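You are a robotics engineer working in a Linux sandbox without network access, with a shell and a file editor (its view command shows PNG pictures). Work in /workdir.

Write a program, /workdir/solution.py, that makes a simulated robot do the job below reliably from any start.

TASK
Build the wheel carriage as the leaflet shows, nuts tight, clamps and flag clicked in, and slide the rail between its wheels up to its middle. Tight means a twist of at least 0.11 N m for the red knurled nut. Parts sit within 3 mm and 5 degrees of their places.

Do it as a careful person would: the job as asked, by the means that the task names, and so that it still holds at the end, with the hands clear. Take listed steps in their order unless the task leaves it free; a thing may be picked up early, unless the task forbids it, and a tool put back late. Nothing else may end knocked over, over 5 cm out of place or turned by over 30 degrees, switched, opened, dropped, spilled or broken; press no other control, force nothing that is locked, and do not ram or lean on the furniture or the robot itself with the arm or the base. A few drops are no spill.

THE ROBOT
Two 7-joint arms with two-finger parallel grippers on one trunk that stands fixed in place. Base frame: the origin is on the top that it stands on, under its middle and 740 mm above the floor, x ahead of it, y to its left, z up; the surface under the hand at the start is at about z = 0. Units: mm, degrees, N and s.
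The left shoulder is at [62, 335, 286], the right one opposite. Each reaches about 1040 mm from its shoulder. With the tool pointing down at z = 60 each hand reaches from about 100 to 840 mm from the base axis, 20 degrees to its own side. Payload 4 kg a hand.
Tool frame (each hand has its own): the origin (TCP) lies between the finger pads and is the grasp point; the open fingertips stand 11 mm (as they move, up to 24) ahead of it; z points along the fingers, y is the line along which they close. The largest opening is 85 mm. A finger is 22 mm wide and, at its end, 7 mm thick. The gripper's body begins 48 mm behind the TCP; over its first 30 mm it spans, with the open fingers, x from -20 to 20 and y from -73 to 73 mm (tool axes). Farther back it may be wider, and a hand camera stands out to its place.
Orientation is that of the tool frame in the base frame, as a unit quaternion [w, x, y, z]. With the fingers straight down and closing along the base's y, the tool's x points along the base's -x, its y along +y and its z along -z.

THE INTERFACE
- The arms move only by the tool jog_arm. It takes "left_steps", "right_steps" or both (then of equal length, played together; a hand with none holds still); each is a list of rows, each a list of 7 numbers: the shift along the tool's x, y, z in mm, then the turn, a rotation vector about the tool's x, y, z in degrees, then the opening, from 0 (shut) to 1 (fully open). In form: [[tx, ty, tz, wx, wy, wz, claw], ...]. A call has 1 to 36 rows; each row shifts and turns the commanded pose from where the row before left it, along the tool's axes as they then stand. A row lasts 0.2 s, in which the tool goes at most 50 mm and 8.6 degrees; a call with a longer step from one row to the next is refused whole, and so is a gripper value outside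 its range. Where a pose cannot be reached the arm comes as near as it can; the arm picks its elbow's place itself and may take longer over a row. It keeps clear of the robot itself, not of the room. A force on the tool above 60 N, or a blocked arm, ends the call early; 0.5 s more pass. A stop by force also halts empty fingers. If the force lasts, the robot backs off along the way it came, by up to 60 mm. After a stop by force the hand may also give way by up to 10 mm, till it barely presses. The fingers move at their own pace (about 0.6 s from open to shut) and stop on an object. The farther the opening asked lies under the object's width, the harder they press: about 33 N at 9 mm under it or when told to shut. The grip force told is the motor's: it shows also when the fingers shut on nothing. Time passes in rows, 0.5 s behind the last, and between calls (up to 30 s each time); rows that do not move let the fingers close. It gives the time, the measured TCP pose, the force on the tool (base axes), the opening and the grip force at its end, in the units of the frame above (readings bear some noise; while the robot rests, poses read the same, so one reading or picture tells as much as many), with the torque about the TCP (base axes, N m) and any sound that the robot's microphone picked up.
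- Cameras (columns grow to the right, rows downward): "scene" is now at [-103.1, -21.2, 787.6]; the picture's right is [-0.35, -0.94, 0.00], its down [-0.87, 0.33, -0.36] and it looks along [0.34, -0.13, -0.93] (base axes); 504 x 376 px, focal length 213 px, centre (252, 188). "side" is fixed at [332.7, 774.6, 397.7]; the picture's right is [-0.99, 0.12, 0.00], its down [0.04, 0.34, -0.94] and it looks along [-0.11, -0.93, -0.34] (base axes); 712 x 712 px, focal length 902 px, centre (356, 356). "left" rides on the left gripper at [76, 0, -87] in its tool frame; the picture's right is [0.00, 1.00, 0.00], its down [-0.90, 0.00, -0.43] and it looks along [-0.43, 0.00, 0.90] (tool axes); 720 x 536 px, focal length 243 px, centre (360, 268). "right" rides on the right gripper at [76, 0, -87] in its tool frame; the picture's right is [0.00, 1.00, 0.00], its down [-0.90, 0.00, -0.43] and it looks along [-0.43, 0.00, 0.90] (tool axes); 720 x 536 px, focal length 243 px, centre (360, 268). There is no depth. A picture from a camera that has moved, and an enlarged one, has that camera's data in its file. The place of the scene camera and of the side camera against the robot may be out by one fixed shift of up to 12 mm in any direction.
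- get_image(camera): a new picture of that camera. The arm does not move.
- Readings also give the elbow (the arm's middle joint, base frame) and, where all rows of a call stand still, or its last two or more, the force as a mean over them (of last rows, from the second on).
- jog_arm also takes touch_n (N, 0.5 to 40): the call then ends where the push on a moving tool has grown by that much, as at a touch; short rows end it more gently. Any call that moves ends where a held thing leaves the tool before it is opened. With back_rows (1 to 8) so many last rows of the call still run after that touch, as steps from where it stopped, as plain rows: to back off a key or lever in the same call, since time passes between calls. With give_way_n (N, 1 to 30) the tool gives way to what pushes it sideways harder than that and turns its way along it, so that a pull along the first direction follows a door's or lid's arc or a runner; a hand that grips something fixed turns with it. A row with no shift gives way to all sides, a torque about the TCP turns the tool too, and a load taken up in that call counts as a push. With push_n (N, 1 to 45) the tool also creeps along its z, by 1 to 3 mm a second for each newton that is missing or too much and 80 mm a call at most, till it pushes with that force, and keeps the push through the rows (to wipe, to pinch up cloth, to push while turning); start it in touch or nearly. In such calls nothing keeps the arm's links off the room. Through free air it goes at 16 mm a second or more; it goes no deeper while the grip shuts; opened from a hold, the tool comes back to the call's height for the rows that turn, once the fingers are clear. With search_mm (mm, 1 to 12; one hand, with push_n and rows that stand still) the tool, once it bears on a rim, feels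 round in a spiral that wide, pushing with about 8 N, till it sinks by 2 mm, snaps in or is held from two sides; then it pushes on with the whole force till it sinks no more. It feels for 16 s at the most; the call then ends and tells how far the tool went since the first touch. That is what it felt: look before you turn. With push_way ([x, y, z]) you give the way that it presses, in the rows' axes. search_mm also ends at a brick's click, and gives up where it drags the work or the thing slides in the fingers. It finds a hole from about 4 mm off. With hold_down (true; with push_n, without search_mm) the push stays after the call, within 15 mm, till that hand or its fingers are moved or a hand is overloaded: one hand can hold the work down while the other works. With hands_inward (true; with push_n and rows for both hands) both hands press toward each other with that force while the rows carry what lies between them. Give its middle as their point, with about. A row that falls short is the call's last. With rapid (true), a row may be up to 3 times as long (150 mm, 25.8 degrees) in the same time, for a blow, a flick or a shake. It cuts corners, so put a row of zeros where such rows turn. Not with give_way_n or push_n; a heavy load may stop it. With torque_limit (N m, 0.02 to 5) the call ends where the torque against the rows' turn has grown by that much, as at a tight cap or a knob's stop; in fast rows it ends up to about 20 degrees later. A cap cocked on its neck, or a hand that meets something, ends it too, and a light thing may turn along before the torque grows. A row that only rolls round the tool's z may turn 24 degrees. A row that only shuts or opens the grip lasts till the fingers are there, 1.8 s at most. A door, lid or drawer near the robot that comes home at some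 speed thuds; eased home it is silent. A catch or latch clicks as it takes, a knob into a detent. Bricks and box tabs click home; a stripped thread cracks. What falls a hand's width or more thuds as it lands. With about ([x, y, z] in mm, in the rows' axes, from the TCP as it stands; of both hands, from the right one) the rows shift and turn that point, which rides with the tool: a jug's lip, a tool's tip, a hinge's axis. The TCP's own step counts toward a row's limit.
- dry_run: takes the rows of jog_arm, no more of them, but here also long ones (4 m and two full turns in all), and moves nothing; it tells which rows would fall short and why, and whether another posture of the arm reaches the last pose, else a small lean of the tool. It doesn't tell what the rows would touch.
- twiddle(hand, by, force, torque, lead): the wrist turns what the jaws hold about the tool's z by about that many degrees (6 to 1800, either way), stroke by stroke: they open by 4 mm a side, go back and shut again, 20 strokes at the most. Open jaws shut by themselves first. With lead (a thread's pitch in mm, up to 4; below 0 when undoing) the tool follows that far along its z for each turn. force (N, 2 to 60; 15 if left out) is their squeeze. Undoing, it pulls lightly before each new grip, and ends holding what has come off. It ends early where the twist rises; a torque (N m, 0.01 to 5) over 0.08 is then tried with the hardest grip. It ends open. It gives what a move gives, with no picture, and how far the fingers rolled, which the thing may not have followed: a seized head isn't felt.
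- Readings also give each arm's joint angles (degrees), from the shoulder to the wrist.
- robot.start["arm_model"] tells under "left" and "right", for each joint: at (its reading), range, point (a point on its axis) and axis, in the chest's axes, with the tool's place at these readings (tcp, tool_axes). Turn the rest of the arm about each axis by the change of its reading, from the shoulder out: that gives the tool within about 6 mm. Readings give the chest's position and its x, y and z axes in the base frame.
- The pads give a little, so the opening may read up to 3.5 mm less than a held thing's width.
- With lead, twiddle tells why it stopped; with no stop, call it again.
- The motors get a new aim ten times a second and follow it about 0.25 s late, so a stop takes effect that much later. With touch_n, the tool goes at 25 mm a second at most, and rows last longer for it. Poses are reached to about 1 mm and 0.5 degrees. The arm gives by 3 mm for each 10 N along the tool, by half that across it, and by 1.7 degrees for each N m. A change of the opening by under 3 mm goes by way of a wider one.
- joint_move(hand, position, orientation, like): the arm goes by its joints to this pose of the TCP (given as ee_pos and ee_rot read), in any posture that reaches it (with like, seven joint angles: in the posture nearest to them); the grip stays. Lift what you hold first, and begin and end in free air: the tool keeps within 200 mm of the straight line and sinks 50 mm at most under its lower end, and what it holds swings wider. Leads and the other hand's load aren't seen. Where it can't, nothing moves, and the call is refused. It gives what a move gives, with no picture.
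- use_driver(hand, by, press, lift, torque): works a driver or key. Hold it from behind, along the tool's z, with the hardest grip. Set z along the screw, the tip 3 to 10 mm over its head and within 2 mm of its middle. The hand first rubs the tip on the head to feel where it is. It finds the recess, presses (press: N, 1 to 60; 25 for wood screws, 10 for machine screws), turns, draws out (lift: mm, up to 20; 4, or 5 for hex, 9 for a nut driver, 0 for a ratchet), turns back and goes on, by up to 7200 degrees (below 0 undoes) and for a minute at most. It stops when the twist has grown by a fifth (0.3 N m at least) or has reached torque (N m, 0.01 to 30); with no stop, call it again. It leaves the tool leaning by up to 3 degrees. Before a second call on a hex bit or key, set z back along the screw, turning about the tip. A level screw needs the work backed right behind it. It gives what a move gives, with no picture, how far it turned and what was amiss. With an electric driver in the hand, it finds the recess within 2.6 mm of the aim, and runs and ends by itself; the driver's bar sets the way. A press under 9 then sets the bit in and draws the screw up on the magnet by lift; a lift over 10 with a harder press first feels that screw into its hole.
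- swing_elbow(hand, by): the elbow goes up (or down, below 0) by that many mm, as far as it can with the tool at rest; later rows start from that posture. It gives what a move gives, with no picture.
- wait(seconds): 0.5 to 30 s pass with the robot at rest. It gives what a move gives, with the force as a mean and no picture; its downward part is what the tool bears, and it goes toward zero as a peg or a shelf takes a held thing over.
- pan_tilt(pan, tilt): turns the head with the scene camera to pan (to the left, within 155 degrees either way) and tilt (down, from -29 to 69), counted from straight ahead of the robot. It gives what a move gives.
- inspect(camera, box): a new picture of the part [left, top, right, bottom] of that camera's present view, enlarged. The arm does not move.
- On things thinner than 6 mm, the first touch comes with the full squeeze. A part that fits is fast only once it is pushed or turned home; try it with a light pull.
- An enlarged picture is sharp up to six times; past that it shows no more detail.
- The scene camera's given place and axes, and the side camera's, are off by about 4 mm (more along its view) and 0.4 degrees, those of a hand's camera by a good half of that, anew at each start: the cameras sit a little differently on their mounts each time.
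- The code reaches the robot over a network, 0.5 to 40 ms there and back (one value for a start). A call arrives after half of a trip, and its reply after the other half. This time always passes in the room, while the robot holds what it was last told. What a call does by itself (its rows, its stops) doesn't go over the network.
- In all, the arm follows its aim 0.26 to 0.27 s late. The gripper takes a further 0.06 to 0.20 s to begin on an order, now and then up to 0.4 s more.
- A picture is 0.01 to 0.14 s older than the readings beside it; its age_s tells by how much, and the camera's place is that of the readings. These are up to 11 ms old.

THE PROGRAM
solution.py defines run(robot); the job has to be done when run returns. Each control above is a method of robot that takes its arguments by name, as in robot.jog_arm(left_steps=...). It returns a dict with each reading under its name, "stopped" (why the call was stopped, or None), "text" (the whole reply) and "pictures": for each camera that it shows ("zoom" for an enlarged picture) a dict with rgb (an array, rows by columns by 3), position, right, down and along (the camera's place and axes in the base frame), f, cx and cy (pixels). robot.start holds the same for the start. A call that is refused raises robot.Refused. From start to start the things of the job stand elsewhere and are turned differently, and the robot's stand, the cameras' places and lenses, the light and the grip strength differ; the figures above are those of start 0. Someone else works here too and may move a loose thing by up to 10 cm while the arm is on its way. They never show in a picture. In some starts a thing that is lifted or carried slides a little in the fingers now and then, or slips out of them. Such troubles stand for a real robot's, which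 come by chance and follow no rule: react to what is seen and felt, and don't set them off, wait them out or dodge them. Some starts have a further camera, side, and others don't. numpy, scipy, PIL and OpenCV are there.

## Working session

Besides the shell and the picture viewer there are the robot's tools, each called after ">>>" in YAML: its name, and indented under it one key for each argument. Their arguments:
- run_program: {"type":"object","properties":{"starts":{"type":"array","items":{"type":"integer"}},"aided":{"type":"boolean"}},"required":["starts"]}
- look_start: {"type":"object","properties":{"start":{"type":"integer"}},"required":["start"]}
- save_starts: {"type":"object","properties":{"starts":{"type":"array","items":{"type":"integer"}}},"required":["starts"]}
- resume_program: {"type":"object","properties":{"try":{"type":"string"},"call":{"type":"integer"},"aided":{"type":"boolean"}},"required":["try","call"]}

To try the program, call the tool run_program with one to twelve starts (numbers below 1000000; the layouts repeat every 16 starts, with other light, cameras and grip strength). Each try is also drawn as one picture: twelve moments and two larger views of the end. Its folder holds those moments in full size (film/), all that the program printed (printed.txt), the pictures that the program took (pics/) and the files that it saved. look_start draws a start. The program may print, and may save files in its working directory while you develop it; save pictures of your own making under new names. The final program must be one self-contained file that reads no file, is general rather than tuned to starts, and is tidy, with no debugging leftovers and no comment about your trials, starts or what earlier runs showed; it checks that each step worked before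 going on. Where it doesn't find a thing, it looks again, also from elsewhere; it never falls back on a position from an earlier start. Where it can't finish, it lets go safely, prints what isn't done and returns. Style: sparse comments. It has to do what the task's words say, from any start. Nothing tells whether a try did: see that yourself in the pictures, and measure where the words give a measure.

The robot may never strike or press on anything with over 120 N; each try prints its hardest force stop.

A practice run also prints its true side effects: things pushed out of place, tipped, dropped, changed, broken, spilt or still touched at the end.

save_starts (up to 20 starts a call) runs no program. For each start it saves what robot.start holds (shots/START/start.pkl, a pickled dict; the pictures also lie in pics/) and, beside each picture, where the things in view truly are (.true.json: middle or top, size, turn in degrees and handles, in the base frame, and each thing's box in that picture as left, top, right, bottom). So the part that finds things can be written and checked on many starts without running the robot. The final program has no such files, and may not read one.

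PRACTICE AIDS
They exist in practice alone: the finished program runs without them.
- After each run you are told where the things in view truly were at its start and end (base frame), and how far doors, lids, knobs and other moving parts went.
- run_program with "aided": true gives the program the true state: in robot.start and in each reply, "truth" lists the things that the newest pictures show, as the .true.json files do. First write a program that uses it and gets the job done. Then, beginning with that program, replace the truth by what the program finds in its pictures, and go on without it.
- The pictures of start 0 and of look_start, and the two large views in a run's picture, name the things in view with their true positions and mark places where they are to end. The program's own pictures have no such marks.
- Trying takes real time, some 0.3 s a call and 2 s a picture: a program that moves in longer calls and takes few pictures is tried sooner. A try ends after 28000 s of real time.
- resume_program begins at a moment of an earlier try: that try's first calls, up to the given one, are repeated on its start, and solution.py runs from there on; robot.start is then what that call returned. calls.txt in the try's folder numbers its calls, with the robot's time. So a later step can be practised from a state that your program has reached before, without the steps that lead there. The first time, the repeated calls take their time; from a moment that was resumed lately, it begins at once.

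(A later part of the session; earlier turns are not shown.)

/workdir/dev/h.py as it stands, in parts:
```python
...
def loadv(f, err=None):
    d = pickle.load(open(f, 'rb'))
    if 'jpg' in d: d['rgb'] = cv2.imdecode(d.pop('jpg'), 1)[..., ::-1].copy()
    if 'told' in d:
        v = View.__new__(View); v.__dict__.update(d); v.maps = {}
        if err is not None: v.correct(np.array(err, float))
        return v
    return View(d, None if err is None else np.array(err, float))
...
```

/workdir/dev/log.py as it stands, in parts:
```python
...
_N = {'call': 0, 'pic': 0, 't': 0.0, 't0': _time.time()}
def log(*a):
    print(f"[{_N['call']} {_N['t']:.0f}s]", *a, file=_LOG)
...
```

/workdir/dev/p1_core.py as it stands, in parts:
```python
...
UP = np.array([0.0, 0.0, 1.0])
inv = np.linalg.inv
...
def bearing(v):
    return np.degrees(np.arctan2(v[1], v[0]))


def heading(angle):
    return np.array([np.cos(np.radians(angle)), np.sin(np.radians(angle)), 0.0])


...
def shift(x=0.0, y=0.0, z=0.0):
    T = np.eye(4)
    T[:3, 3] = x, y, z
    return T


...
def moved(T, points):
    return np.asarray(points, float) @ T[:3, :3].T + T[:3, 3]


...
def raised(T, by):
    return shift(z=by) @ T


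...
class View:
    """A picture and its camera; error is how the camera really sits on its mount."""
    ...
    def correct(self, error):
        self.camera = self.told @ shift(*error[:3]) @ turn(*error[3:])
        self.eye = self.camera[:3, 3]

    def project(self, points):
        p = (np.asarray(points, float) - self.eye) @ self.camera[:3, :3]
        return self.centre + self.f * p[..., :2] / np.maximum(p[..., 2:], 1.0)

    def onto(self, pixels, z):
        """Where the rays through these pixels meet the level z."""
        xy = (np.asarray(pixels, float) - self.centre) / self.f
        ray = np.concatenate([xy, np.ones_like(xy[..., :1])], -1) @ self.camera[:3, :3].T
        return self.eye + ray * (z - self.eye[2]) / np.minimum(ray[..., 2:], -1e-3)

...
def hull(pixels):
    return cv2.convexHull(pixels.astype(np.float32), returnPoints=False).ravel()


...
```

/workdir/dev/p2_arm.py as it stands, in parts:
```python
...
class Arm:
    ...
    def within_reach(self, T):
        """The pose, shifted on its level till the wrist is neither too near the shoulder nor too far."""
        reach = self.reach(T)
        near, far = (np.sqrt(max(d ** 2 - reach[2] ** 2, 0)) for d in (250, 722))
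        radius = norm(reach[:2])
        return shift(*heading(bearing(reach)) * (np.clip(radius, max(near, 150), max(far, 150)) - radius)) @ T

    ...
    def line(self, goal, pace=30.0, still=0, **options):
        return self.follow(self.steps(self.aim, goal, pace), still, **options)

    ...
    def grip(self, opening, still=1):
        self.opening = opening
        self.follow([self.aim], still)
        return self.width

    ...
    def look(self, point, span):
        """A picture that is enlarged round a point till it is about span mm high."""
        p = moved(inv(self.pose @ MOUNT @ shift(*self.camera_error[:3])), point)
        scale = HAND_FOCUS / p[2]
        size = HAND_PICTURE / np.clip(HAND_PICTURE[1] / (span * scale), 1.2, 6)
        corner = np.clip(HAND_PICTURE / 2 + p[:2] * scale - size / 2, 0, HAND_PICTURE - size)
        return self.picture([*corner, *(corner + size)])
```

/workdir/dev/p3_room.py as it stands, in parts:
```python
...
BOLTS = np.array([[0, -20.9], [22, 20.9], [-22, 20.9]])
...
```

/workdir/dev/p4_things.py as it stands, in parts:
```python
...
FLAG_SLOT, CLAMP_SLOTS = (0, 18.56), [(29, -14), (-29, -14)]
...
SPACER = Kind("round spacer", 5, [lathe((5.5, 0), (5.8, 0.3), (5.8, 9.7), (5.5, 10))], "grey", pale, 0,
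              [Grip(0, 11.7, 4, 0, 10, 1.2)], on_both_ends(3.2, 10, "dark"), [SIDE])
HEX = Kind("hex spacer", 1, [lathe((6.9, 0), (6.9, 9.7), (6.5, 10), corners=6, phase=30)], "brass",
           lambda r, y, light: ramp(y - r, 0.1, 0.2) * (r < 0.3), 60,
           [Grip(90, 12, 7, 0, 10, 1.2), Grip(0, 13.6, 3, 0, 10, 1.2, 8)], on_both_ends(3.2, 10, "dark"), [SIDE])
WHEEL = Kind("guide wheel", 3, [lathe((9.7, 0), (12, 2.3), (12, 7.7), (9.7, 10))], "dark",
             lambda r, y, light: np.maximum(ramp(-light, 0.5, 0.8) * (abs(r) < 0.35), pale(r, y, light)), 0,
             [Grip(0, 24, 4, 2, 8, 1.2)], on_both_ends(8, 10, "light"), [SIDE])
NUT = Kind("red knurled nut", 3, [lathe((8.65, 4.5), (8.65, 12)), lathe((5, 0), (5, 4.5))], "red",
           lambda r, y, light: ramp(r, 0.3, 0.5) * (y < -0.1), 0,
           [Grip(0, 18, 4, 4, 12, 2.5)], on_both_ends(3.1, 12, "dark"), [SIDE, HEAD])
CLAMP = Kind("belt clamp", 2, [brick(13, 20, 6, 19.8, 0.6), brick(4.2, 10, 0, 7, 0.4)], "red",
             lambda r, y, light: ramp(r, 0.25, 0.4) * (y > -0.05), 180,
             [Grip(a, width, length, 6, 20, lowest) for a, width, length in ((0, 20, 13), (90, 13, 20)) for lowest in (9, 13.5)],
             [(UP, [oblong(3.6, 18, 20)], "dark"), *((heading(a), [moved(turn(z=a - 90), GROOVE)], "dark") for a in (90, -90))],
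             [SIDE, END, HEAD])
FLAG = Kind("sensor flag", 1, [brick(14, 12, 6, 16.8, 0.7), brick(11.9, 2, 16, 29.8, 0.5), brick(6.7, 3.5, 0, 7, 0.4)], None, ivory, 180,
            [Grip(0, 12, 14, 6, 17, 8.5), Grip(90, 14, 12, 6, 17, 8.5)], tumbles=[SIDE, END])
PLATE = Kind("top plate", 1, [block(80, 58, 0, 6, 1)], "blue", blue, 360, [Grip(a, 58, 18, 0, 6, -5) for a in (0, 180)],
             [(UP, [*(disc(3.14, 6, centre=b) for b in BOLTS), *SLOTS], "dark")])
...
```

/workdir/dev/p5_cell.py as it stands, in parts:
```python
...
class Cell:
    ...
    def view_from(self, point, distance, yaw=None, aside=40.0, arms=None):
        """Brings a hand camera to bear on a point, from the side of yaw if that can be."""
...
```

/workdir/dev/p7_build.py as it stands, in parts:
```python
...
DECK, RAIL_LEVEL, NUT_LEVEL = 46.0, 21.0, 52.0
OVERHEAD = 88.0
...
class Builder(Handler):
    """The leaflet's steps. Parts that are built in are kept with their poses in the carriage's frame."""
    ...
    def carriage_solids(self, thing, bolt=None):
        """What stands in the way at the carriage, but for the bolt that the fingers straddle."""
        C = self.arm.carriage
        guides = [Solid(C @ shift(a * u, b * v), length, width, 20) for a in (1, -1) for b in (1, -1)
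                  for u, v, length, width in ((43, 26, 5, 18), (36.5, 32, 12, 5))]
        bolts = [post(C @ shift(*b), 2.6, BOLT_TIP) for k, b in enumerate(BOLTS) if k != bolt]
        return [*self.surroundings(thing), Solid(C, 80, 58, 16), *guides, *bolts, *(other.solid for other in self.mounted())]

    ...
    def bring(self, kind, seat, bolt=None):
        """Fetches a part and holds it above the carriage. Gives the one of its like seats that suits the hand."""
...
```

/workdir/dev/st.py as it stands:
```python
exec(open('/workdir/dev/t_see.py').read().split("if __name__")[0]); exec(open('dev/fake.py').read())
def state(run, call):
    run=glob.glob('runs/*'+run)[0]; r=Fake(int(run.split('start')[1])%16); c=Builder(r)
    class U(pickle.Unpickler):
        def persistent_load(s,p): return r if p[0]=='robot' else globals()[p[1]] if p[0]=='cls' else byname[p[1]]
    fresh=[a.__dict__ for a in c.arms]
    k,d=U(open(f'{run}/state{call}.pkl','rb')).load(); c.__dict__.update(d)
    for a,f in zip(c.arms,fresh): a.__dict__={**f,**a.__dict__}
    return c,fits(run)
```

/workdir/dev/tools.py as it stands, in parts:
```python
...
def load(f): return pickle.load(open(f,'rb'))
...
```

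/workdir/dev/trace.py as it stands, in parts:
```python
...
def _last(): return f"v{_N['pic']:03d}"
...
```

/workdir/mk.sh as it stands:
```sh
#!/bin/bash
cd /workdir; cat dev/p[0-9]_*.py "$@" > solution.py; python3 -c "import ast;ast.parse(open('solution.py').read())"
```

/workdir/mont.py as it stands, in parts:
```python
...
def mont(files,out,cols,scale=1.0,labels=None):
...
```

```bash
cd /workdir && grep -v " go " runs/029_start65/log.txt | cut -c1-230 | sed -n 1,175p
```

```text
[0 0s] ===== prepare real 0
[5 12s] jump right True [-45. -14.  25. 100.   6.  92. -10.] [-76. -12.   3. 100.   1.  92.  -1.]
[7 17s] jump left True [-34.  39. -68.  84.  36.  81. 146.] [ -1.  24.  -6.  86.   3.  71. 175.]
[12 28s] jump left True [-43. -14.  26. 100.   6.  93. -11.] [-75. -12.   3. 100.   1.  92.  -1.]
[16 36s] jump right True [-35. -24. -32. 124. -13.  76.  46.] [ 19. -18.  -0. 125.   0.  73.  18.]
[28 51s] calibrate right True [295.2  59.6] [ 1.4 -0.6  2.  -0.2 -0.3  0.1] bias [ 0.1 -0.2  0.1]
[32 62s] jump right True [  85.  -40.   30.  107.   20.  108. -125.] [ -7. -23.   0. 106.   0.  96. -62.]
[36 69s] jump right True [ -8. -23.  44. 100.  16.  96. -28.] [-77. -12.   2.  99.   1.  92.  -1.]
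[40 78s] jump left True [-22.  -4. -43. 125.  -4.  59.  65.] [ 24.  -4.  -1. 126.  -0.  58.  60.]
[52 91s] calibrate left True [295.6  60.5] [ 2.1  0.2 -2.5 -0.   0.1 -0.2] bias [ 0.4  0.8 -0.2]
[54 96s] jump left True [ 82.  18.  40. 112. -14.  54. -96.] [  52.   16.    2.  111.   -0.   53. -112.]
[58 98s] scan v010 [1, 0, 2, 0, 0, 0, 4, 0]
[61 101s] scan v011 [1, 0, 3, 0, 0, 0, 5, 0]
[64 104s] scan v012 [1, 1, 3, 1, 0, 1, 5, 0]
[67 108s] scan v013 [1, 1, 3, 2, 2, 1, 5, 1]
[70 112s] scan v014 [1, 1, 3, 2, 2, 1, 5, 1]
[73 114s] scan v015 [1, 1, 3, 3, 2, 1, 5, 1]
[76 118s] examine v016 True plate [421.9 -92.6  18. ] tilt 0 yaw -124 sc 2.80
[76 118s] ===== thread hex spacer 0 real 96
[79 121s] examine v017 True spacer [394.6  33.7   5. ] tilt 0 yaw 6 sc 2.59
[82 122s] best left price 0.6 [394.6  33.7  25.5] yaw 36 swing 0 open 26 of 11
[86 129s] picked v018 hex spacer w 12.0 12.0 hold [-0.3 -0.  20.6] r [-0.2 -0.2 90. ]
[89 131s] best left price 0.1 [274.7  60.6  41.6] yaw 60 swing 0 open None of 5
[91 132s] hold v019 moved [-0.  -0.1  0. ] 0.0deg w 12.0 shares [0.71] pres 0.92
[91 132s] carriage v019 [0.  0.1] 0.0deg [0.87]
[92 135s] lower to 67.0 f6: +1.6 side [ 1.4 -1. ] F [-0.2  0.  -0.8] 
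[93 136s] caught v019 False []
[95 138s] hold v020 moved [-0. -0.  0.] 0.0deg w 12.0 shares [0.72] pres 0.92
[95 138s] carriage v020 [-0.1 -0.1] 0.0deg [0.86]
[96 140s] lower to 67.0 f6: +-1.1 side [ 0.6 -0.3] F [-1.  -0.6 -0.6] 
[97 140s] lower to 67.0 f6: +-0.9 side [ 0.7 -0.4] F [-0.1  0.5 -1.5] 
[99 143s] lower to 58.0 f6: +-0.7 side [ 0.4 -0.3] F [-0.1  1.  -0.7] 
[100 146s] lower to 13.0 f7: +2.9 side [0.1 0.6] F [-0.7  0.3  0.6] STOP
[102 149s] ===== thread round spacer 1 real 127
[105 151s] examine v021 True spacer [236.4 154.8   5. ] tilt 0 yaw 0 sc 2.48
[108 154s] best left price 3.3 [236.4 154.8  25.5] yaw 60 swing 0 open 25.7 of 227
[112 160s] picked v022 round spacer w 12.0 12.0 hold [-0.7  0.  19.5] r [0.  0.1 0. ]
[115 165s] best left price 1.8 [316.8  38.   40.5] yaw -60 swing 0 open None of 9
[117 166s] hold v023 moved [ 0.1  0.  -0. ] 0.0deg w 12.0 shares [0.56] pres -0.06
[117 166s] carriage v023 [-0.5 -0. ] 0.3deg [0.99]
[118 168s] lower to 67.0 f6: +-0.5 side [-0.9  0.2] F [-0.5  0.3  0.7] 
[119 169s] lower to 67.0 f6: +-0.2 side [-0.7 -0. ] F [-0.1  0.6 -0.5] 
[121 172s] lower to 58.0 f6: +1.5 side [0.2 0.6] F [-0.6 -1.3 -0.9] 
[122 175s] lower to 13.0 f7: +2.8 side [ 0.6 -0.2] F [-1.3  0.7  5.6] 
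[124 179s] ===== thread round spacer 2 real 153
[127 181s] examine v024 True spacer [394.3 139.8   5. ] tilt 0 yaw 0 sc 2.50
[130 183s] best left price 1.8 [394.3 139.8  25.5] yaw -60 swing 0 open 25.7 of 132
[134 189s] picked v025 round spacer w 11.9 11.9 hold [-0.6  0.  21.7] r [-0.  -0.2 -0. ]
[136 192s] jog_arm stopped in row 9 (left hand): the held thing left the tool; the commanded pose is now the measured one
[136 192s] TROUBLE the left arm was stopped on its way: stopped in row 9 (left hand): the held thing left the tool; the commanded pose is now the measured one
[136 192s] BACK OFF
[137 193s] TROUBLE the round spacer slipped out of the fingers
[140 195s] examine v026 True spacer [342.6 237.    5. ] tilt 0 yaw 0 sc 2.35
[143 197s] best left price 1.8 [342.6 237.   25.5] yaw -60 swing 0 open 25.7 of 125
[147 203s] picked v027 round spacer w 12.0 12.0 hold [-1.  -0.  22.1] r [0.  0.3 0. ]
[150 206s] best left price 0.0 [316.8  82.3  43.1] yaw -60 swing 0 open None of 22
[152 207s] hold v028 moved [ 0.2 -0.1  0. ] 0.0deg w 12.0 shares [0.72] pres 0.45
[152 207s] carriage v028 [0.1 0.4] -0.3deg [0.72]
[153 210s] lower to 67.0 f6: +-0.9 side [1.2 1.8] F [-0.4 -0.5 -0.4] 
[154 210s] lower to 67.0 f6: +-1.0 side [0.3 0.3] F [ 0.  -0.5 -0.2] 
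[156 213s] lower to 58.0 f6: +0.4 side [0.9 0.2] F [-0.4 -0.4 -0.1] 
[157 216s] lower to 13.0 f7: +2.9 side [0.1 0.2] F [-0.5  0.5  4.8] 
[159 219s] ===== thread guide wheel 0 real 190
[162 222s] examine v029 True wheel [269.3 217.9   5. ] tilt 0 yaw 0 sc 2.60
[165 224s] best left price 2.2 [267.9 220.4  26.8] yaw -60 swing 11 open 38 of 139
[169 230s] picked v030 guide wheel w 23.9 23.9 hold [ 7.8  0.  20.6] r [-0.  11.3 -0. ]
[172 233s] best left price 0.0 [273.1  64.1  52.7] yaw -60 swing 11 open None of 23
[174 234s] hold v031 moved [-0.  -0.2 -0. ] 0.0deg w 23.9 shares [0.93] pres 0.82
[174 234s] carriage v031 [0.1 0. ] -0.1deg [0.73]
[175 236s] lower to 67.0 f6: +0.1 side [-0.7  1.1] F [-0.8 -0.3 -0.3] 
[176 237s] lower to 67.0 f6: +0.3 side [-0.6  0.9] F [-0.6 -0.7 -0.1] 
[178 240s] lower to 58.0 f6: +5.5 side [1.2 0.5] F [ 0.4 -0.7 -0.4] STOP
[179 241s] caught v031 False []
[181 243s] hold v032 moved [ 0. -0. -0.] 0.0deg w 23.9 shares [0.92] pres 0.84
[181 243s] carriage v032 [-0.4  0.1] -0.0deg [0.74]
[182 245s] lower to 67.0 f6: +-1.1 side [1.2 0.3] F [-0.2  0.7  0.2] 
[183 246s] lower to 67.0 f6: +-1.0 side [1.3 0.3] F [-0.2  0.1 -0.1] 
[185 248s] lower to 58.0 f6: +4.8 side [ 0.6 -0.1] F [-0.6  0.  -0.2] STOP
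[186 250s] caught v032 False []
[187 250s] lower to 67.0 f6: +0.3 side [-0.   0.4] F [-0.3  0.1  0. ] 
[188 252s] lower to 67.0 f6: +0.4 side [-0.   0.4] F [-0.2 -0.9  0.3] 
[190 254s] lower to 58.0 f6: +5.1 side [ 0.  -0.3] F [-3.3  0.2  2.1] STOP
[191 255s] caught v032 False []
[192 256s] lower to 67.0 f6: +0.2 side [0.4 0.4] F [ 0.1 -0.4  0.7] 
[193 257s] lower to 67.0 f6: +-0.3 side [-0.4 -0.6] F [ 0.  -0.3 -0.5] 
[195 260s] lower to 58.0 f6: +-1.1 side [-0.5  0.3] F [ 1.2  0.7 -0.1] 
[196 262s] lower to 23.0 f7: +3.1 side [-0.3 -0.6] F [-0.2  0.8  0.9] STOP
[198 265s] ===== thread guide wheel 1 real 228
[201 268s] examine v033 True wheel [449.1 208.2   5. ] tilt 0 yaw 0 sc 2.59
[204 270s] best left price 0.2 [449.1 208.2  25.1] yaw -60 swing 0 open 38 of 44
[208 276s] picked v034 guide wheel w 24.0 24.0 hold [-0.3  0.  20.6] r [0.  0.1 0. ]
[210 278s] jog_arm stopped in row 10 (left hand): the held thing left the tool; the commanded pose is now the measured one
[210 278s] TROUBLE the left arm was stopped on its way: stopped in row 10 (left hand): the held thing left the tool; the commanded pose is now the measured one
[210 278s] BACK OFF
[211 280s] TROUBLE the guide wheel slipped out of the fingers
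[214 283s] examine v035 True wheel [202.6 322.6   5. ] tilt 0 yaw 0 sc 2.63
[218 292s] jump left True [-49. -14.  22. 100.   5.  93.  -9.] [-78. -12.   2. 100.   0.  92.  -0.]
[222 301s] jump right True [-48. -43. -29. 105. -21. 112. -31.] [  58.  -23.    1.  106.    0.   96. -105.]
[225 306s] best right price 2.9 [202.6 322.6  25.1] yaw 0 swing 0 open 38 of 89
[229 313s] picked v036 guide wheel w 24.0 24.0 hold [-1.6 -0.  20.3] r [0.  0.1 0. ]
[231 316s] jog_arm heard: thud | stopped in row 15 (right hand): the held thing left the tool; the commanded pose is now the measured one
[231 316s] TROUBLE the right arm was stopped on its way: stopped in row 15 (right hand): the held thing left the tool; the commanded pose is now the measured one
[231 316s] BACK OFF
[232 317s] TROUBLE the guide wheel slipped out of the fingers
[235 319s] scan v037 [1, 1, 2, 3, 2, 0, 2, 0]
[238 323s] examine v038 True wheel [432.8 183.7   5. ] tilt 0 yaw 0 sc 2.58
[241 324s] best right price 0.2 [432.8 183.7  25.1] yaw 0 swing 0 open 38 of 26
[245 330s] picked v039 guide wheel w 24.1 24.1 hold [ 0.  -0.  20.4] r [-0.  -0.1  0. ]
[248 334s] best right price 0.0 [316.4  38.4  51.4] yaw -0 swing 0 open None of 22
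[250 335s] hold v040 moved [-0.1  0.1  0. ] 0.0deg w 24.1 shares [0.61] pres 0.61
[250 335s] carriage v040 [ 0.6 -1.2] 0.0deg [0.88]
[251 337s] lower to 67.0 f6: +-1.3 side [0.4 0.4] F [-1.2  0.3  0.3] 
[252 338s] lower to 67.0 f6: +-0.3 side [0.4 0.7] F [-0.9  0.4 -0.2] 
[254 340s] lower to 58.0 f6: +0.8 side [-0.1  0.7] F [ 0.2 -0.3  0.8] 
[255 343s] lower to 23.0 f7: +3.0 side [-0.6  0.3] F [ 2.3 -0.4  3.6] 
[257 346s] ===== thread guide wheel 2 real 288
[263 352s] examine v042 False wheel [ 436.3 -184.9    5. ] tilt 0 yaw 0 sc 1.96
[266 355s] scan v043 [1, 1, 0, 3, 2, 0, 3, 0]
[269 357s] scan v044 [1, 1, 0, 3, 2, 0, 3, 0]
[272 361s] scan v045 [1, 1, 0, 3, 2, 0, 3, 0]
[275 364s] scan v046 [1, 1, 0, 3, 2, 0, 3, 0]
[279 376s] jump right True [ 60.  42. -44.  36.  31.  96.  81.] [73. 37. -2. 38.  1. 93. 92.]
[282 378s] scan v047 [1, 1, 0, 3, 2, 0, 3, 0]
[285 381s] scan v048 [1, 1, 0, 3, 2, 0, 3, 0]
[288 384s] scan v049 [1, 1, 0, 3, 2, 0, 3, 0]
[291 387s] scan v050 [1, 1, 0, 3, 2, 0, 3, 0]
[294 391s] scan v051 [1, 1, 1, 3, 2, 0, 2, 0]
[301 404s] jump right True [ 57.  26.  51. 106. -23.  59.  30.] [ 21.  21.  -0. 104.   0.  55.   5.]
[304 408s] examine v053 True wheel [ 437.1 -184.     4.9] tilt 5 yaw 0 sc 2.01
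[307 415s] best right price 1.3 [ 436.7 -181.9   26.6] yaw -60 swing 5 open 38 of 130
[309 418s] TROUBLE the guide wheel is not between the fingers
[309 418s] BACK OFF
[314 426s] examine v055 False wheel [ 437.1 -184.     4.9] tilt 5 yaw 0 sc 2.01
[317 428s] scan v056 [1, 1, 0, 3, 2, 0, 3, 0]
[320 430s] scan v057 [1, 1, 0, 3, 2, 0, 3, 0]
[323 434s] scan v058 [1, 1, 0, 3, 2, 0, 3, 0]
[326 437s] scan v059 [1, 1, 0, 3, 2, 0, 3, 0]
[330 446s] scan v060 [1, 1, 0, 3, 2, 0, 3, 0]
[332 450s] jump right True [ 53.  44. -47.  70.  35.  67. 112.] [ 73.  36.  -4.  71.   1.  61. 134.]
[335 452s] scan v061 [1, 1, 0, 3, 2, 0, 3, 0]
[338 455s] scan v062 [1, 1, 0, 3, 2, 0, 3, 0]
[341 459s] scan v063 [1, 1, 0, 3, 2, 0, 3, 0]
[344 462s] scan v064 [1, 1, 0, 3, 2, 0, 3, 0]
[347 466s] scan v065 [1, 1, 1, 3, 2, 0, 2, 0]
[354 477s] jump right True [ 58.  26.  52. 106. -24.  59.  44.] [ 21.  21.   0. 104.  -0.  55.  19.]
[357 482s] examine v067 True wheel [ 437.8 -184.8    6.7] tilt 6 yaw 0 sc 2.06
[359 490s] jump right True [  52.   24.   43.  106.  -19.   58. -121.] [  22.   20.    2.  104.   -1.   55. -140.]
[362 492s] best right price 0.8 [ 439.7 -185.7   27.1] yaw -120 swing 6 open 38 of 92
[364 495s] TROUBLE the guide wheel is not between the fingers
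[364 495s] BACK OFF
[373 513s] jump right True [-14.  29. -51. 103.  26.  60.   1.] [ 20.  21.  -1. 104.   0.  55.  27.]
[376 517s] examine v070 False wheel [ 437.  -183.7    5. ] tilt 0 yaw 0 sc 1.96
[379 520s] scan v071 [1, 1, 0, 3, 2, 0, 3, 0]
[382 522s] scan v072 [1, 1, 0, 3, 2, 0, 3, 0]
[385 525s] scan v073 [1, 1, 1, 3, 2, 0, 2, 0]
[392 538s] examine v075 True wheel [ 437.4 -185.     5. ] tilt 8 yaw -0 sc 2.02
[394 548s] jump right True [  61.   28.   57.  106.  -27.   60. -114.] [  22.   20.    2.  104.   -1.   55. -140.]
[397 551s] best right price 1.8 [ 439. -182.   28.] yaw -75 swing 8 open 38 of 167
[399 554s] TROUBLE the guide wheel is not between the fingers
[399 554s] BACK OFF
[404 562s] examine v077 False wheel [ 437.4 -185.     5. ] tilt 8 yaw -0 sc 2.02
[407 564s] scan v078 [1, 1, 0, 3, 2, 0, 3, 0]
[410 566s] scan v079 [1, 1, 0, 3, 2, 0, 3, 0]
[413 570s] scan v080 [1, 1, 0, 3, 2, 0, 3, 0]
[416 573s] scan v081 [1, 1, 0, 3, 2, 0, 3, 0]
[420 581s] jump right True [ 50.  48. -46.  62.  36.  71. -12.] [69. 41. -1. 62.  0. 65.  9.]
[423 586s] scan v082 [1, 1, 0, 3, 2, 0, 3, 0]
[426 588s] scan v083 [1, 1, 0, 3, 2, 0, 3, 1]
[429 591s] scan v084 [1, 1, 0, 3, 2, 0, 3, 1]
[432 595s] scan v085 [1, 1, 0, 3, 2, 0, 3, 1]
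[435 599s] scan v086 [1, 1, 1, 3, 2, 0, 2, 1]
[442 613s] jump right True [ 57.  25.  50. 106. -22.  59. -42.] [ 21.  20.   1. 105.  -0.  55. -66.]
[445 616s] examine v088 True wheel [ 437.6 -184.9    4.9] tilt 6 yaw -0 sc 2.02
[448 623s] best right price 1.5 [ 439.9 -183.8   27.5] yaw -90 swing 6 open 38 of 142
[450 626s] TROUBLE the guide wheel is not between the fingers
```

```bash
cd /workdir && grep -v " go " runs/029_start79/log.txt | cut -c1-230 | sed -n 1,60p; cat dev/t_see.py; ls runs/029_start65 | head -30; cat runs/029_start65/calls.txt | sed -n 150,175p | cut -c1-200
```

```text
[0 0s] ===== prepare real 0
[4 9s] jump left True [  -3.   20.   36.   79.  -12.   84. -141.] [ -28.   19.    0.   78.   -0.   83. -152.]
[8 16s] jump left True [-49. -13.  23. 100.   5.  92.  -8.] [-77. -12.   2. 100.   0.  92.  -0.]
[20 32s] calibrate right True [321.9 186.8] [ 1.9 -0.3 -0.4  0.1  0.  -0.1] bias [ 0.1 -0.5  0. ]
[22 36s] jump right True [ 82.  45.  37.  67. -26.  76. -92.] [  65.   43.    1.   65.   -1.   72. -109.]
[29 51s] jump left True [-17.  15. -42. 117.  13.  52. 106.] [ 17.  11.  -1. 118.   0.  51. 120.]
[38 60s] calibrate left True [322.7 187.9] [ 0.5 -2.2 -5.   0.  -0.  -0.2] bias [ 0.9  0.6 -0.1]
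[42 64s] scan v010 [1, 0, 2, 0, 0, 1, 4, 0]
[44 68s] jump left True [ 28.  13.  46. 111. -11.  60. -68.] [ -9.  11.   1. 110.  -0.  60. -80.]
[47 70s] scan v011 [1, 0, 3, 0, 0, 1, 4, 0]
[50 74s] scan v012 [1, 1, 3, 1, 1, 1, 5, 1]
[53 78s] scan v013 [1, 1, 3, 1, 2, 1, 5, 1]
[56 82s] scan v014 [1, 1, 3, 3, 2, 1, 5, 1]
[59 85s] scan v015 [1, 1, 3, 3, 2, 1, 5, 1]
[62 89s] examine v016 True plate [259.7  54.8  18. ] tilt 0 yaw -155 sc 2.80
[62 89s] ===== thread hex spacer 0 real 81
[65 92s] examine v017 True spacer [243.9 304.8   5. ] tilt 0 yaw 36 sc 2.62
[69 101s] jump left True [-13. -21.  43. 101.  14.  95. -25.] [-77. -12.   3. 100.   0.  92.  -0.]
[72 106s] best right price 3.2 [243.9 304.8  25.5] yaw 126 swing 0 open 26 of 35
[76 112s] picked v018 hex spacer w 12.1 12.1 hold [-1.   0.  20.9] r [ 0.1  0.1 90. ]
[79 114s] best right price 0.0 [306.3 202.2  41.9] yaw 135 swing 0 open None of 5
[81 116s] hold v019 moved [ 0.  -0.1  0. ] 0.0deg w 12.1 shares [0.71] pres 0.93
[81 116s] carriage v019 [-0.3  0.1] -0.2deg [1.0]
[82 118s] lower to 67.0 f6: +-0.3 side [-1.1 -0.1] F [-0.7 -0.1 -0.4] 
[83 119s] lower to 67.0 f6: +0.0 side [-1.   0.1] F [-0.2  0.2 -0.6] 
[85 121s] lower to 58.0 f6: +0.1 side [-0.1 -0.1] F [-0.1 -0.4 -0.5] 
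[86 124s] TROUBLE the hex spacer slipped out of the fingers
[86 124s] BACK OFF
[91 131s] scan v020 [1, 1, 3, 3, 2, 0, 5, 1]
[94 135s] scan v021 [1, 1, 3, 3, 2, 0, 5, 1]
[97 139s] scan v022 [1, 1, 3, 3, 2, 0, 5, 1]
[100 142s] scan v023 [1, 1, 3, 3, 2, 0, 5, 1]
[103 145s] scan v024 [1, 1, 3, 3, 2, 0, 5, 1]
[106 149s] scan v025 [1, 1, 3, 3, 2, 0, 5, 1]
[109 153s] scan v026 [1, 1, 3, 3, 2, 0, 5, 1]
[112 156s] scan v027 [1, 1, 3, 3, 2, 0, 5, 1]
[115 160s] scan v028 [1, 1, 3, 3, 2, 0, 5, 1]
[118 163s] scan v029 [1, 1, 3, 3, 2, 0, 5, 1]
[121 165s] scan v030 [1, 1, 3, 3, 2, 0, 5, 1]
[124 168s] scan v031 [1, 1, 3, 3, 2, 0, 5, 1]
[127 173s] scan v032 [1, 1, 3, 3, 2, 0, 5, 1]
[130 178s] scan v033 [1, 1, 3, 3, 2, 0, 5, 1]
[133 180s] scan v034 [1, 1, 3, 3, 2, 0, 5, 1]
[136 183s] scan v035 [1, 1, 3, 3, 2, 0, 5, 1]
[139 187s] scan v036 [1, 1, 3, 3, 2, 0, 5, 1]
[142 190s] scan v037 [1, 1, 3, 3, 2, 0, 5, 1]
[145 194s] scan v038 [1, 1, 3, 3, 2, 0, 5, 1]
[145 194s] TROUBLE no hex spacer is to be found
[145 194s] BACK OFF
[150 198s] scan v039 [1, 1, 3, 3, 2, 0, 5, 1]
[153 201s] scan v040 [1, 1, 3, 3, 2, 0, 5, 1]
[156 205s] scan v041 [1, 1, 3, 3, 2, 0, 5, 1]
[159 208s] scan v042 [1, 1, 3, 3, 2, 0, 5, 1]
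[162 212s] scan v043 [1, 1, 3, 3, 2, 0, 5, 1]
[165 215s] scan v044 [1, 1, 3, 3, 2, 0, 5, 1]
[168 219s] scan v045 [1, 1, 3, 3, 2, 0, 5, 1]
[171 223s] scan v046 [1, 1, 3, 3, 2, 0, 5, 1]
[174 227s] scan v047 [1, 1, 3, 3, 2, 0, 5, 1]
[177 229s] scan v048 [1, 1, 3, 3, 2, 0, 5, 1]
[180 232s] scan v049 [1, 1, 3, 3, 2, 0, 5, 1]
exec(open('/workdir/dev/h.py').read())
byname={k.name:k for k in KINDS}
def fits(run):
    out=[]
    with open(run+'/fits.pkl','rb') as f:
        while True:
            try: out.append(pickle.load(f))
            except EOFError: return out
def show(run,name,F=None,crop=None):
    v=loadv(f'{run}/{name}.pkl'); im=draw(v,gamma=.7)
    for d in (F or fits(run)):
        if d['view']!=name: continue
        v2=View.__new__(View); v2.__dict__.update(v.__dict__); v2.rgb=np.array(im)
        if d['what']=='carriage': im=draw(v2,raised(d['pose'],DECK) if d['plate'] else d['pose'],[(PLATE.solids,0),(PLATE.marks[0][1],0)] if d['plate'] else [(bolt_shapes(d['tops']),0)],gamma=1,col=(255,0,255))
        else:
            k=byname[d['kind']]; im=draw(v2,d['pose'],[(k.solids,0)]+facing([v],k,d['pose']),gamma=1)
    return im
if __name__=='__main__':
    ims=[];lab=[]
    for a in sys.argv[3:]:
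        if ':' in a: run,a=a.split(':'); run=glob.glob('runs/*'+run)[0] if '_' in run else sorted(glob.glob('runs/*start'+run))[-1]
        ims.append(show(run,f'v{int(a):03d}')); lab.append(run[5:]+' '+a)
    mont(ims,'v/a.png',int(sys.argv[1]),float(sys.argv[2]),labels=lab)
calls.txt
film
film.png
fits.pkl
log.txt
pics
printed.txt
solution.py
state0.pkl
state102.pkl
state124.pkl
state159.pkl
state198.pkl
state257.pkl
state505.pkl
state507.pkl
state76.pkl
v001.pkl
v002.pkl
v003.pkl
v004.pkl
v005.pkl
v006.pkl
v007.pkl
v008.pkl
v009.pkl
v010.pkl
v011.pkl
v012.pkl
v013.pkl
150 206.3 s dry_run
151 207.4 s jog_arm
152 207.4 s inspect
153 209.5 s jog_arm
154 210.4 s jog_arm
155 211.1 s jog_arm
156 213.1 s jog_arm
157 216.2 s jog_arm
158 217.8 s jog_arm
159 219.3 s jog_arm
160 219.4 s dry_run
161 222.0 s jog_arm
162 222.0 s inspect
163 222.5 s dry_run
164 223.9 s jog_arm
165 223.9 s dry_run
166 227.2 s jog_arm
167 227.2 s inspect
168 228.6 s jog_arm
169 230.4 s jog_arm
170 230.5 s dry_run
171 233.2 s jog_arm
172 233.2 s dry_run
173 234.4 s jog_arm
174 234.4 s inspect
175 236.4 s jog_arm
```

```bash
cd /workdir && python3 dev/t_see.py 3 0.8 029_start65:37 45 48 49 029_start79:20 21 && echo ok
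```

```text
ok
```

View /workdir/v/a.png

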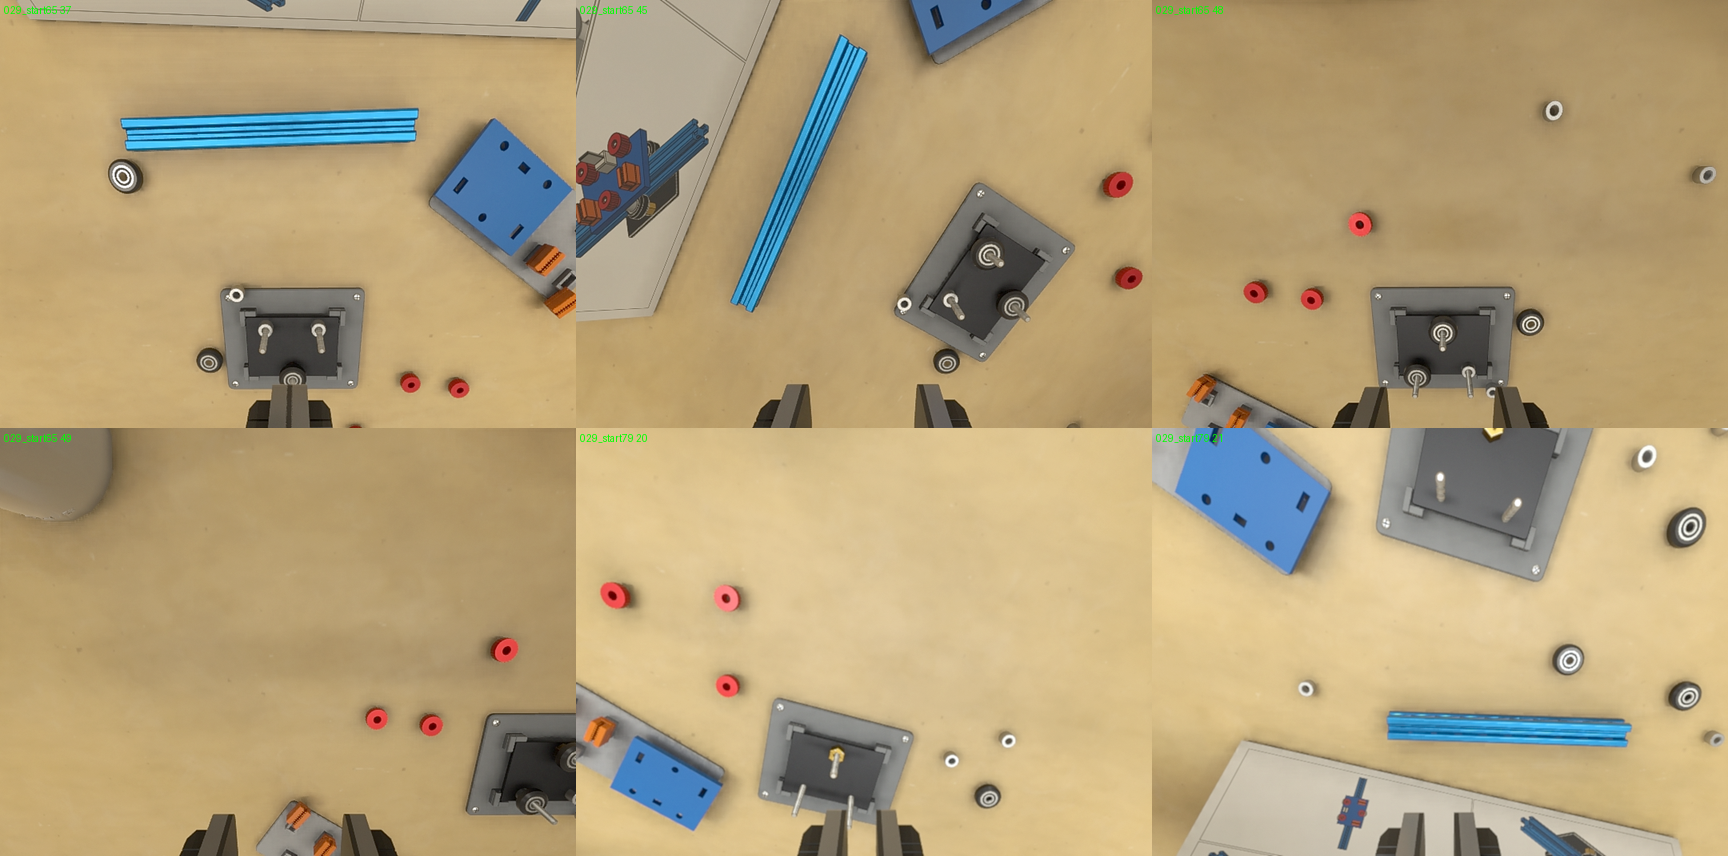

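```bash
cd /workdir
cat > dev/t_j.py <<'E'
exec(open('/workdir/dev/st.py').read())
c,F=state('029_start65',76)
ims=[]
for n in (5,6,7,8):
    v=loadv(f'runs/029_start65/v{n:03d}.pkl'); a=[x for x in c.arms if x.side==v.side][0]; v.correct(a.camera_error)
    for z in (5.2,):
        u,w=np.meshgrid(np.arange(-70,70,0.2),np.arange(60,-60,-0.2))
        px=v.project(moved(a.carriage,np.stack([u,w,0*u+z],-1))).astype(np.float32)-0.5
        im=cv2.remap(v.rgb,px,None,cv2.INTER_LINEAR)
        for x in range(-70,70,10): cv2.line(im,(int((x+70)*5),0),(int((x+70)*5),8),(255,0,0))
        for y in range(-60,60,10): cv2.line(im,(0,int((y+60)*5)),(8,int((y+60)*5)),(255,0,0))
        for s in c.carriage_solids(None)[-12:]:
            p=(moved(inv(a.carriage),v.onto(v.project(s.corners),5.2))[:,:2]*[1,-1]+[70,60])*5
            cv2.polylines(im,[np.int32(p[hull(p)])],True,(0,255,0))
        ims.append(Image.fromarray(im))
mont(ims,'v/a.png',2,1)
E
python3 dev/t_j.py
```

```text
(no output)
```

View /workdir/v/a.png

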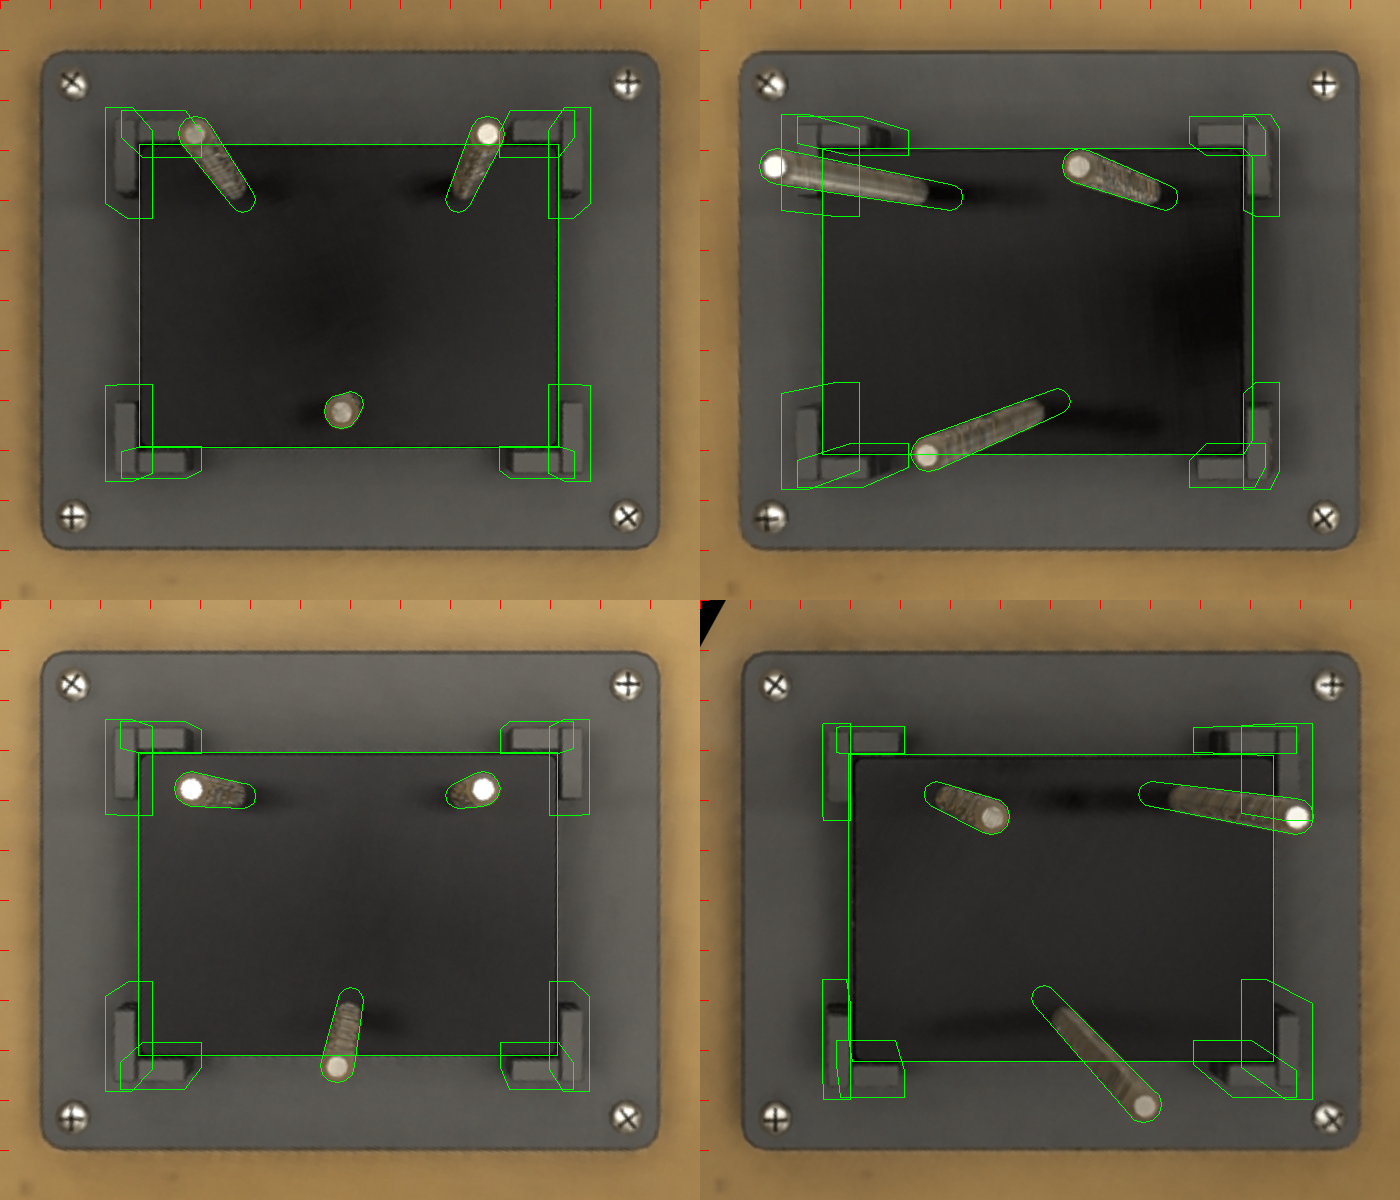

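```bash
cd /workdir && cat > dev/x9.py <<'E'

# dev: drop parts over the jig and take pictures
import random as _rnd
def _drop(self, kind, seat, bolt=None):
    rng = _rnd.Random(int(abs(self.jig[0, 3]) * 1000) + _N['call'])
    seat = self.bring(kind, seat, bolt)
    arm, thing = self.arm, self.held
    T = raised(arm.carriage @ seat, OVERHEAD - seat[2, 3]) @ thing.hold
    if rng.random() < 0.4:
        off = heading(rng.uniform(0, 360)) * rng.uniform(1.5, 7) - UP * rng.uniform(0, 15)
    else:
        off = moved(arm.carriage, [rng.uniform(-60, 60), rng.uniform(-50, 50), 0]) - (arm.carriage @ seat)[:3, 3]; off[2] = 0
    arm.line(arm.within_reach(shift(*off) @ T), 15, 1)
    log('DROP', kind.name, moved(inv(arm.carriage), (arm.pose @ inv(thing.hold))[:3, 3]))
    arm.grip(self.span + 12, 3); self.held = None; self.wanted[kind] -= 1
    self.carriage_height = 85
    arm.line(raised(arm.aim, 50), 15, 2)
    arm.opening = 60
    p = moved(arm.carriage, [0, 0, 20]); yaw = bearing(arm.aim[:2, 0])
    for k in range(2):
        if self.view_from(p, 130, yaw + 90 * k * np.sign(-arm.sign * arm.joints[6] or 1), 76 - 40 * k, [arm]):
            arm.look(p, 200); log('dropview', _last())
    _pk.dump(dict(built=[(t.kind.name, t.pose) for t in self.built], tops=list(self.tops), carriage=arm.carriage, jig=self.jig, kind=kind.name), open(f"drop{_last()}.pkl", 'wb'))
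_steps0 = Builder.steps
def _steps(self):
    s = _steps0(self)
    n = [1, 4, 7, 11][_MODE(self.robot.start) % 4]
    ring = lambda k: ('drop', _drop, self, k, shift(*BOLTS[_rnd.randrange(3)], 40), None)
    ring = lambda k, b: ('drop', _drop, self, k, shift(*BOLTS[b], 40), b)
    rest = {1: [ring(HEX, 0), ring(SPACER, 1), ring(SPACER, 2), ring(WHEEL, 0), ring(WHEEL, 1), ring(SPACER, 0)],
            4: [ring(WHEEL, 0), ring(WHEEL, 1), ring(SPACER, 2), ring(WHEEL, 2), ring(SPACER, 1)],
            7: [ring(SPACER, 0), ring(SPACER, 1), ring(SPACER, 2), ('drop', _drop, self, PLATE, shift(0, 0, 46))],
            11: [ring(NUT, 0), ring(NUT, 1), ('drop', _drop, self, FLAG, shift(*FLAG_SLOT, DECK)), *[('drop', _drop, self, CLAMP, shift(*c, DECK)) for c in CLAMP_SLOTS], ring(NUT, 2)]}[n]
    return s[:n] + rest
Builder.steps = _steps
def _MODE(start):
    return int(abs(start['left_ee_pos'][0]) * 10)
E
./mk.sh dev/log.py dev/trace.py dev/x9.py dev/once.py; cat dev/once.py; python3 - <<'E'
import pickle,glob
for s in sorted(glob.glob('/workdir/shots/*/start.pkl'),key=lambda p:int(p.split('/')[-2])):
    d=pickle.load(open(s,'rb')); print(s.split('/')[-2], int(abs(d['left_ee_pos'][0])*10)%4, d['left_ee_pos'], end='; ')
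E
```

```text
def _once(self, step, *a):
    log('=====', step.__name__, *[getattr(x, 'name', x) for x in a if not isinstance(x, Arm)])
    try: step(*a)
    except Trouble as t: return t
Builder.attempt = _once
Builder.withdraw = lambda self: None
0 2 [452.6, 80.7, 311.0]; 1 1 [478.5, 404.9, 325.8]; 2 3 [535.9, 90.5, 258.7]; 3 1 [374.9, -28.4, 277.6]; 4 0 [451.2, -87.6, 281.8]; 5 2 [543.0, 21.4, 301.4]; 6 3 [375.9, -15.6, 250.3]; 7 0 [368.8, -73.7, 356.8]; 8 1 [403.7, 220.3, 341.9]; 9 3 [540.7, -54.4, 295.2]; 10 1 [538.1, -73.7, 292.4]; 11 1 [440.5, 131.7, 273.1]; 12 2 [537.4, -79.7, 287.5]; 13 2 [417.4, 193.1, 317.6]; 14 0 [376.4, 4.9, 275.7]; 15 3 [409.5, 357.7, 325.1]; 
```

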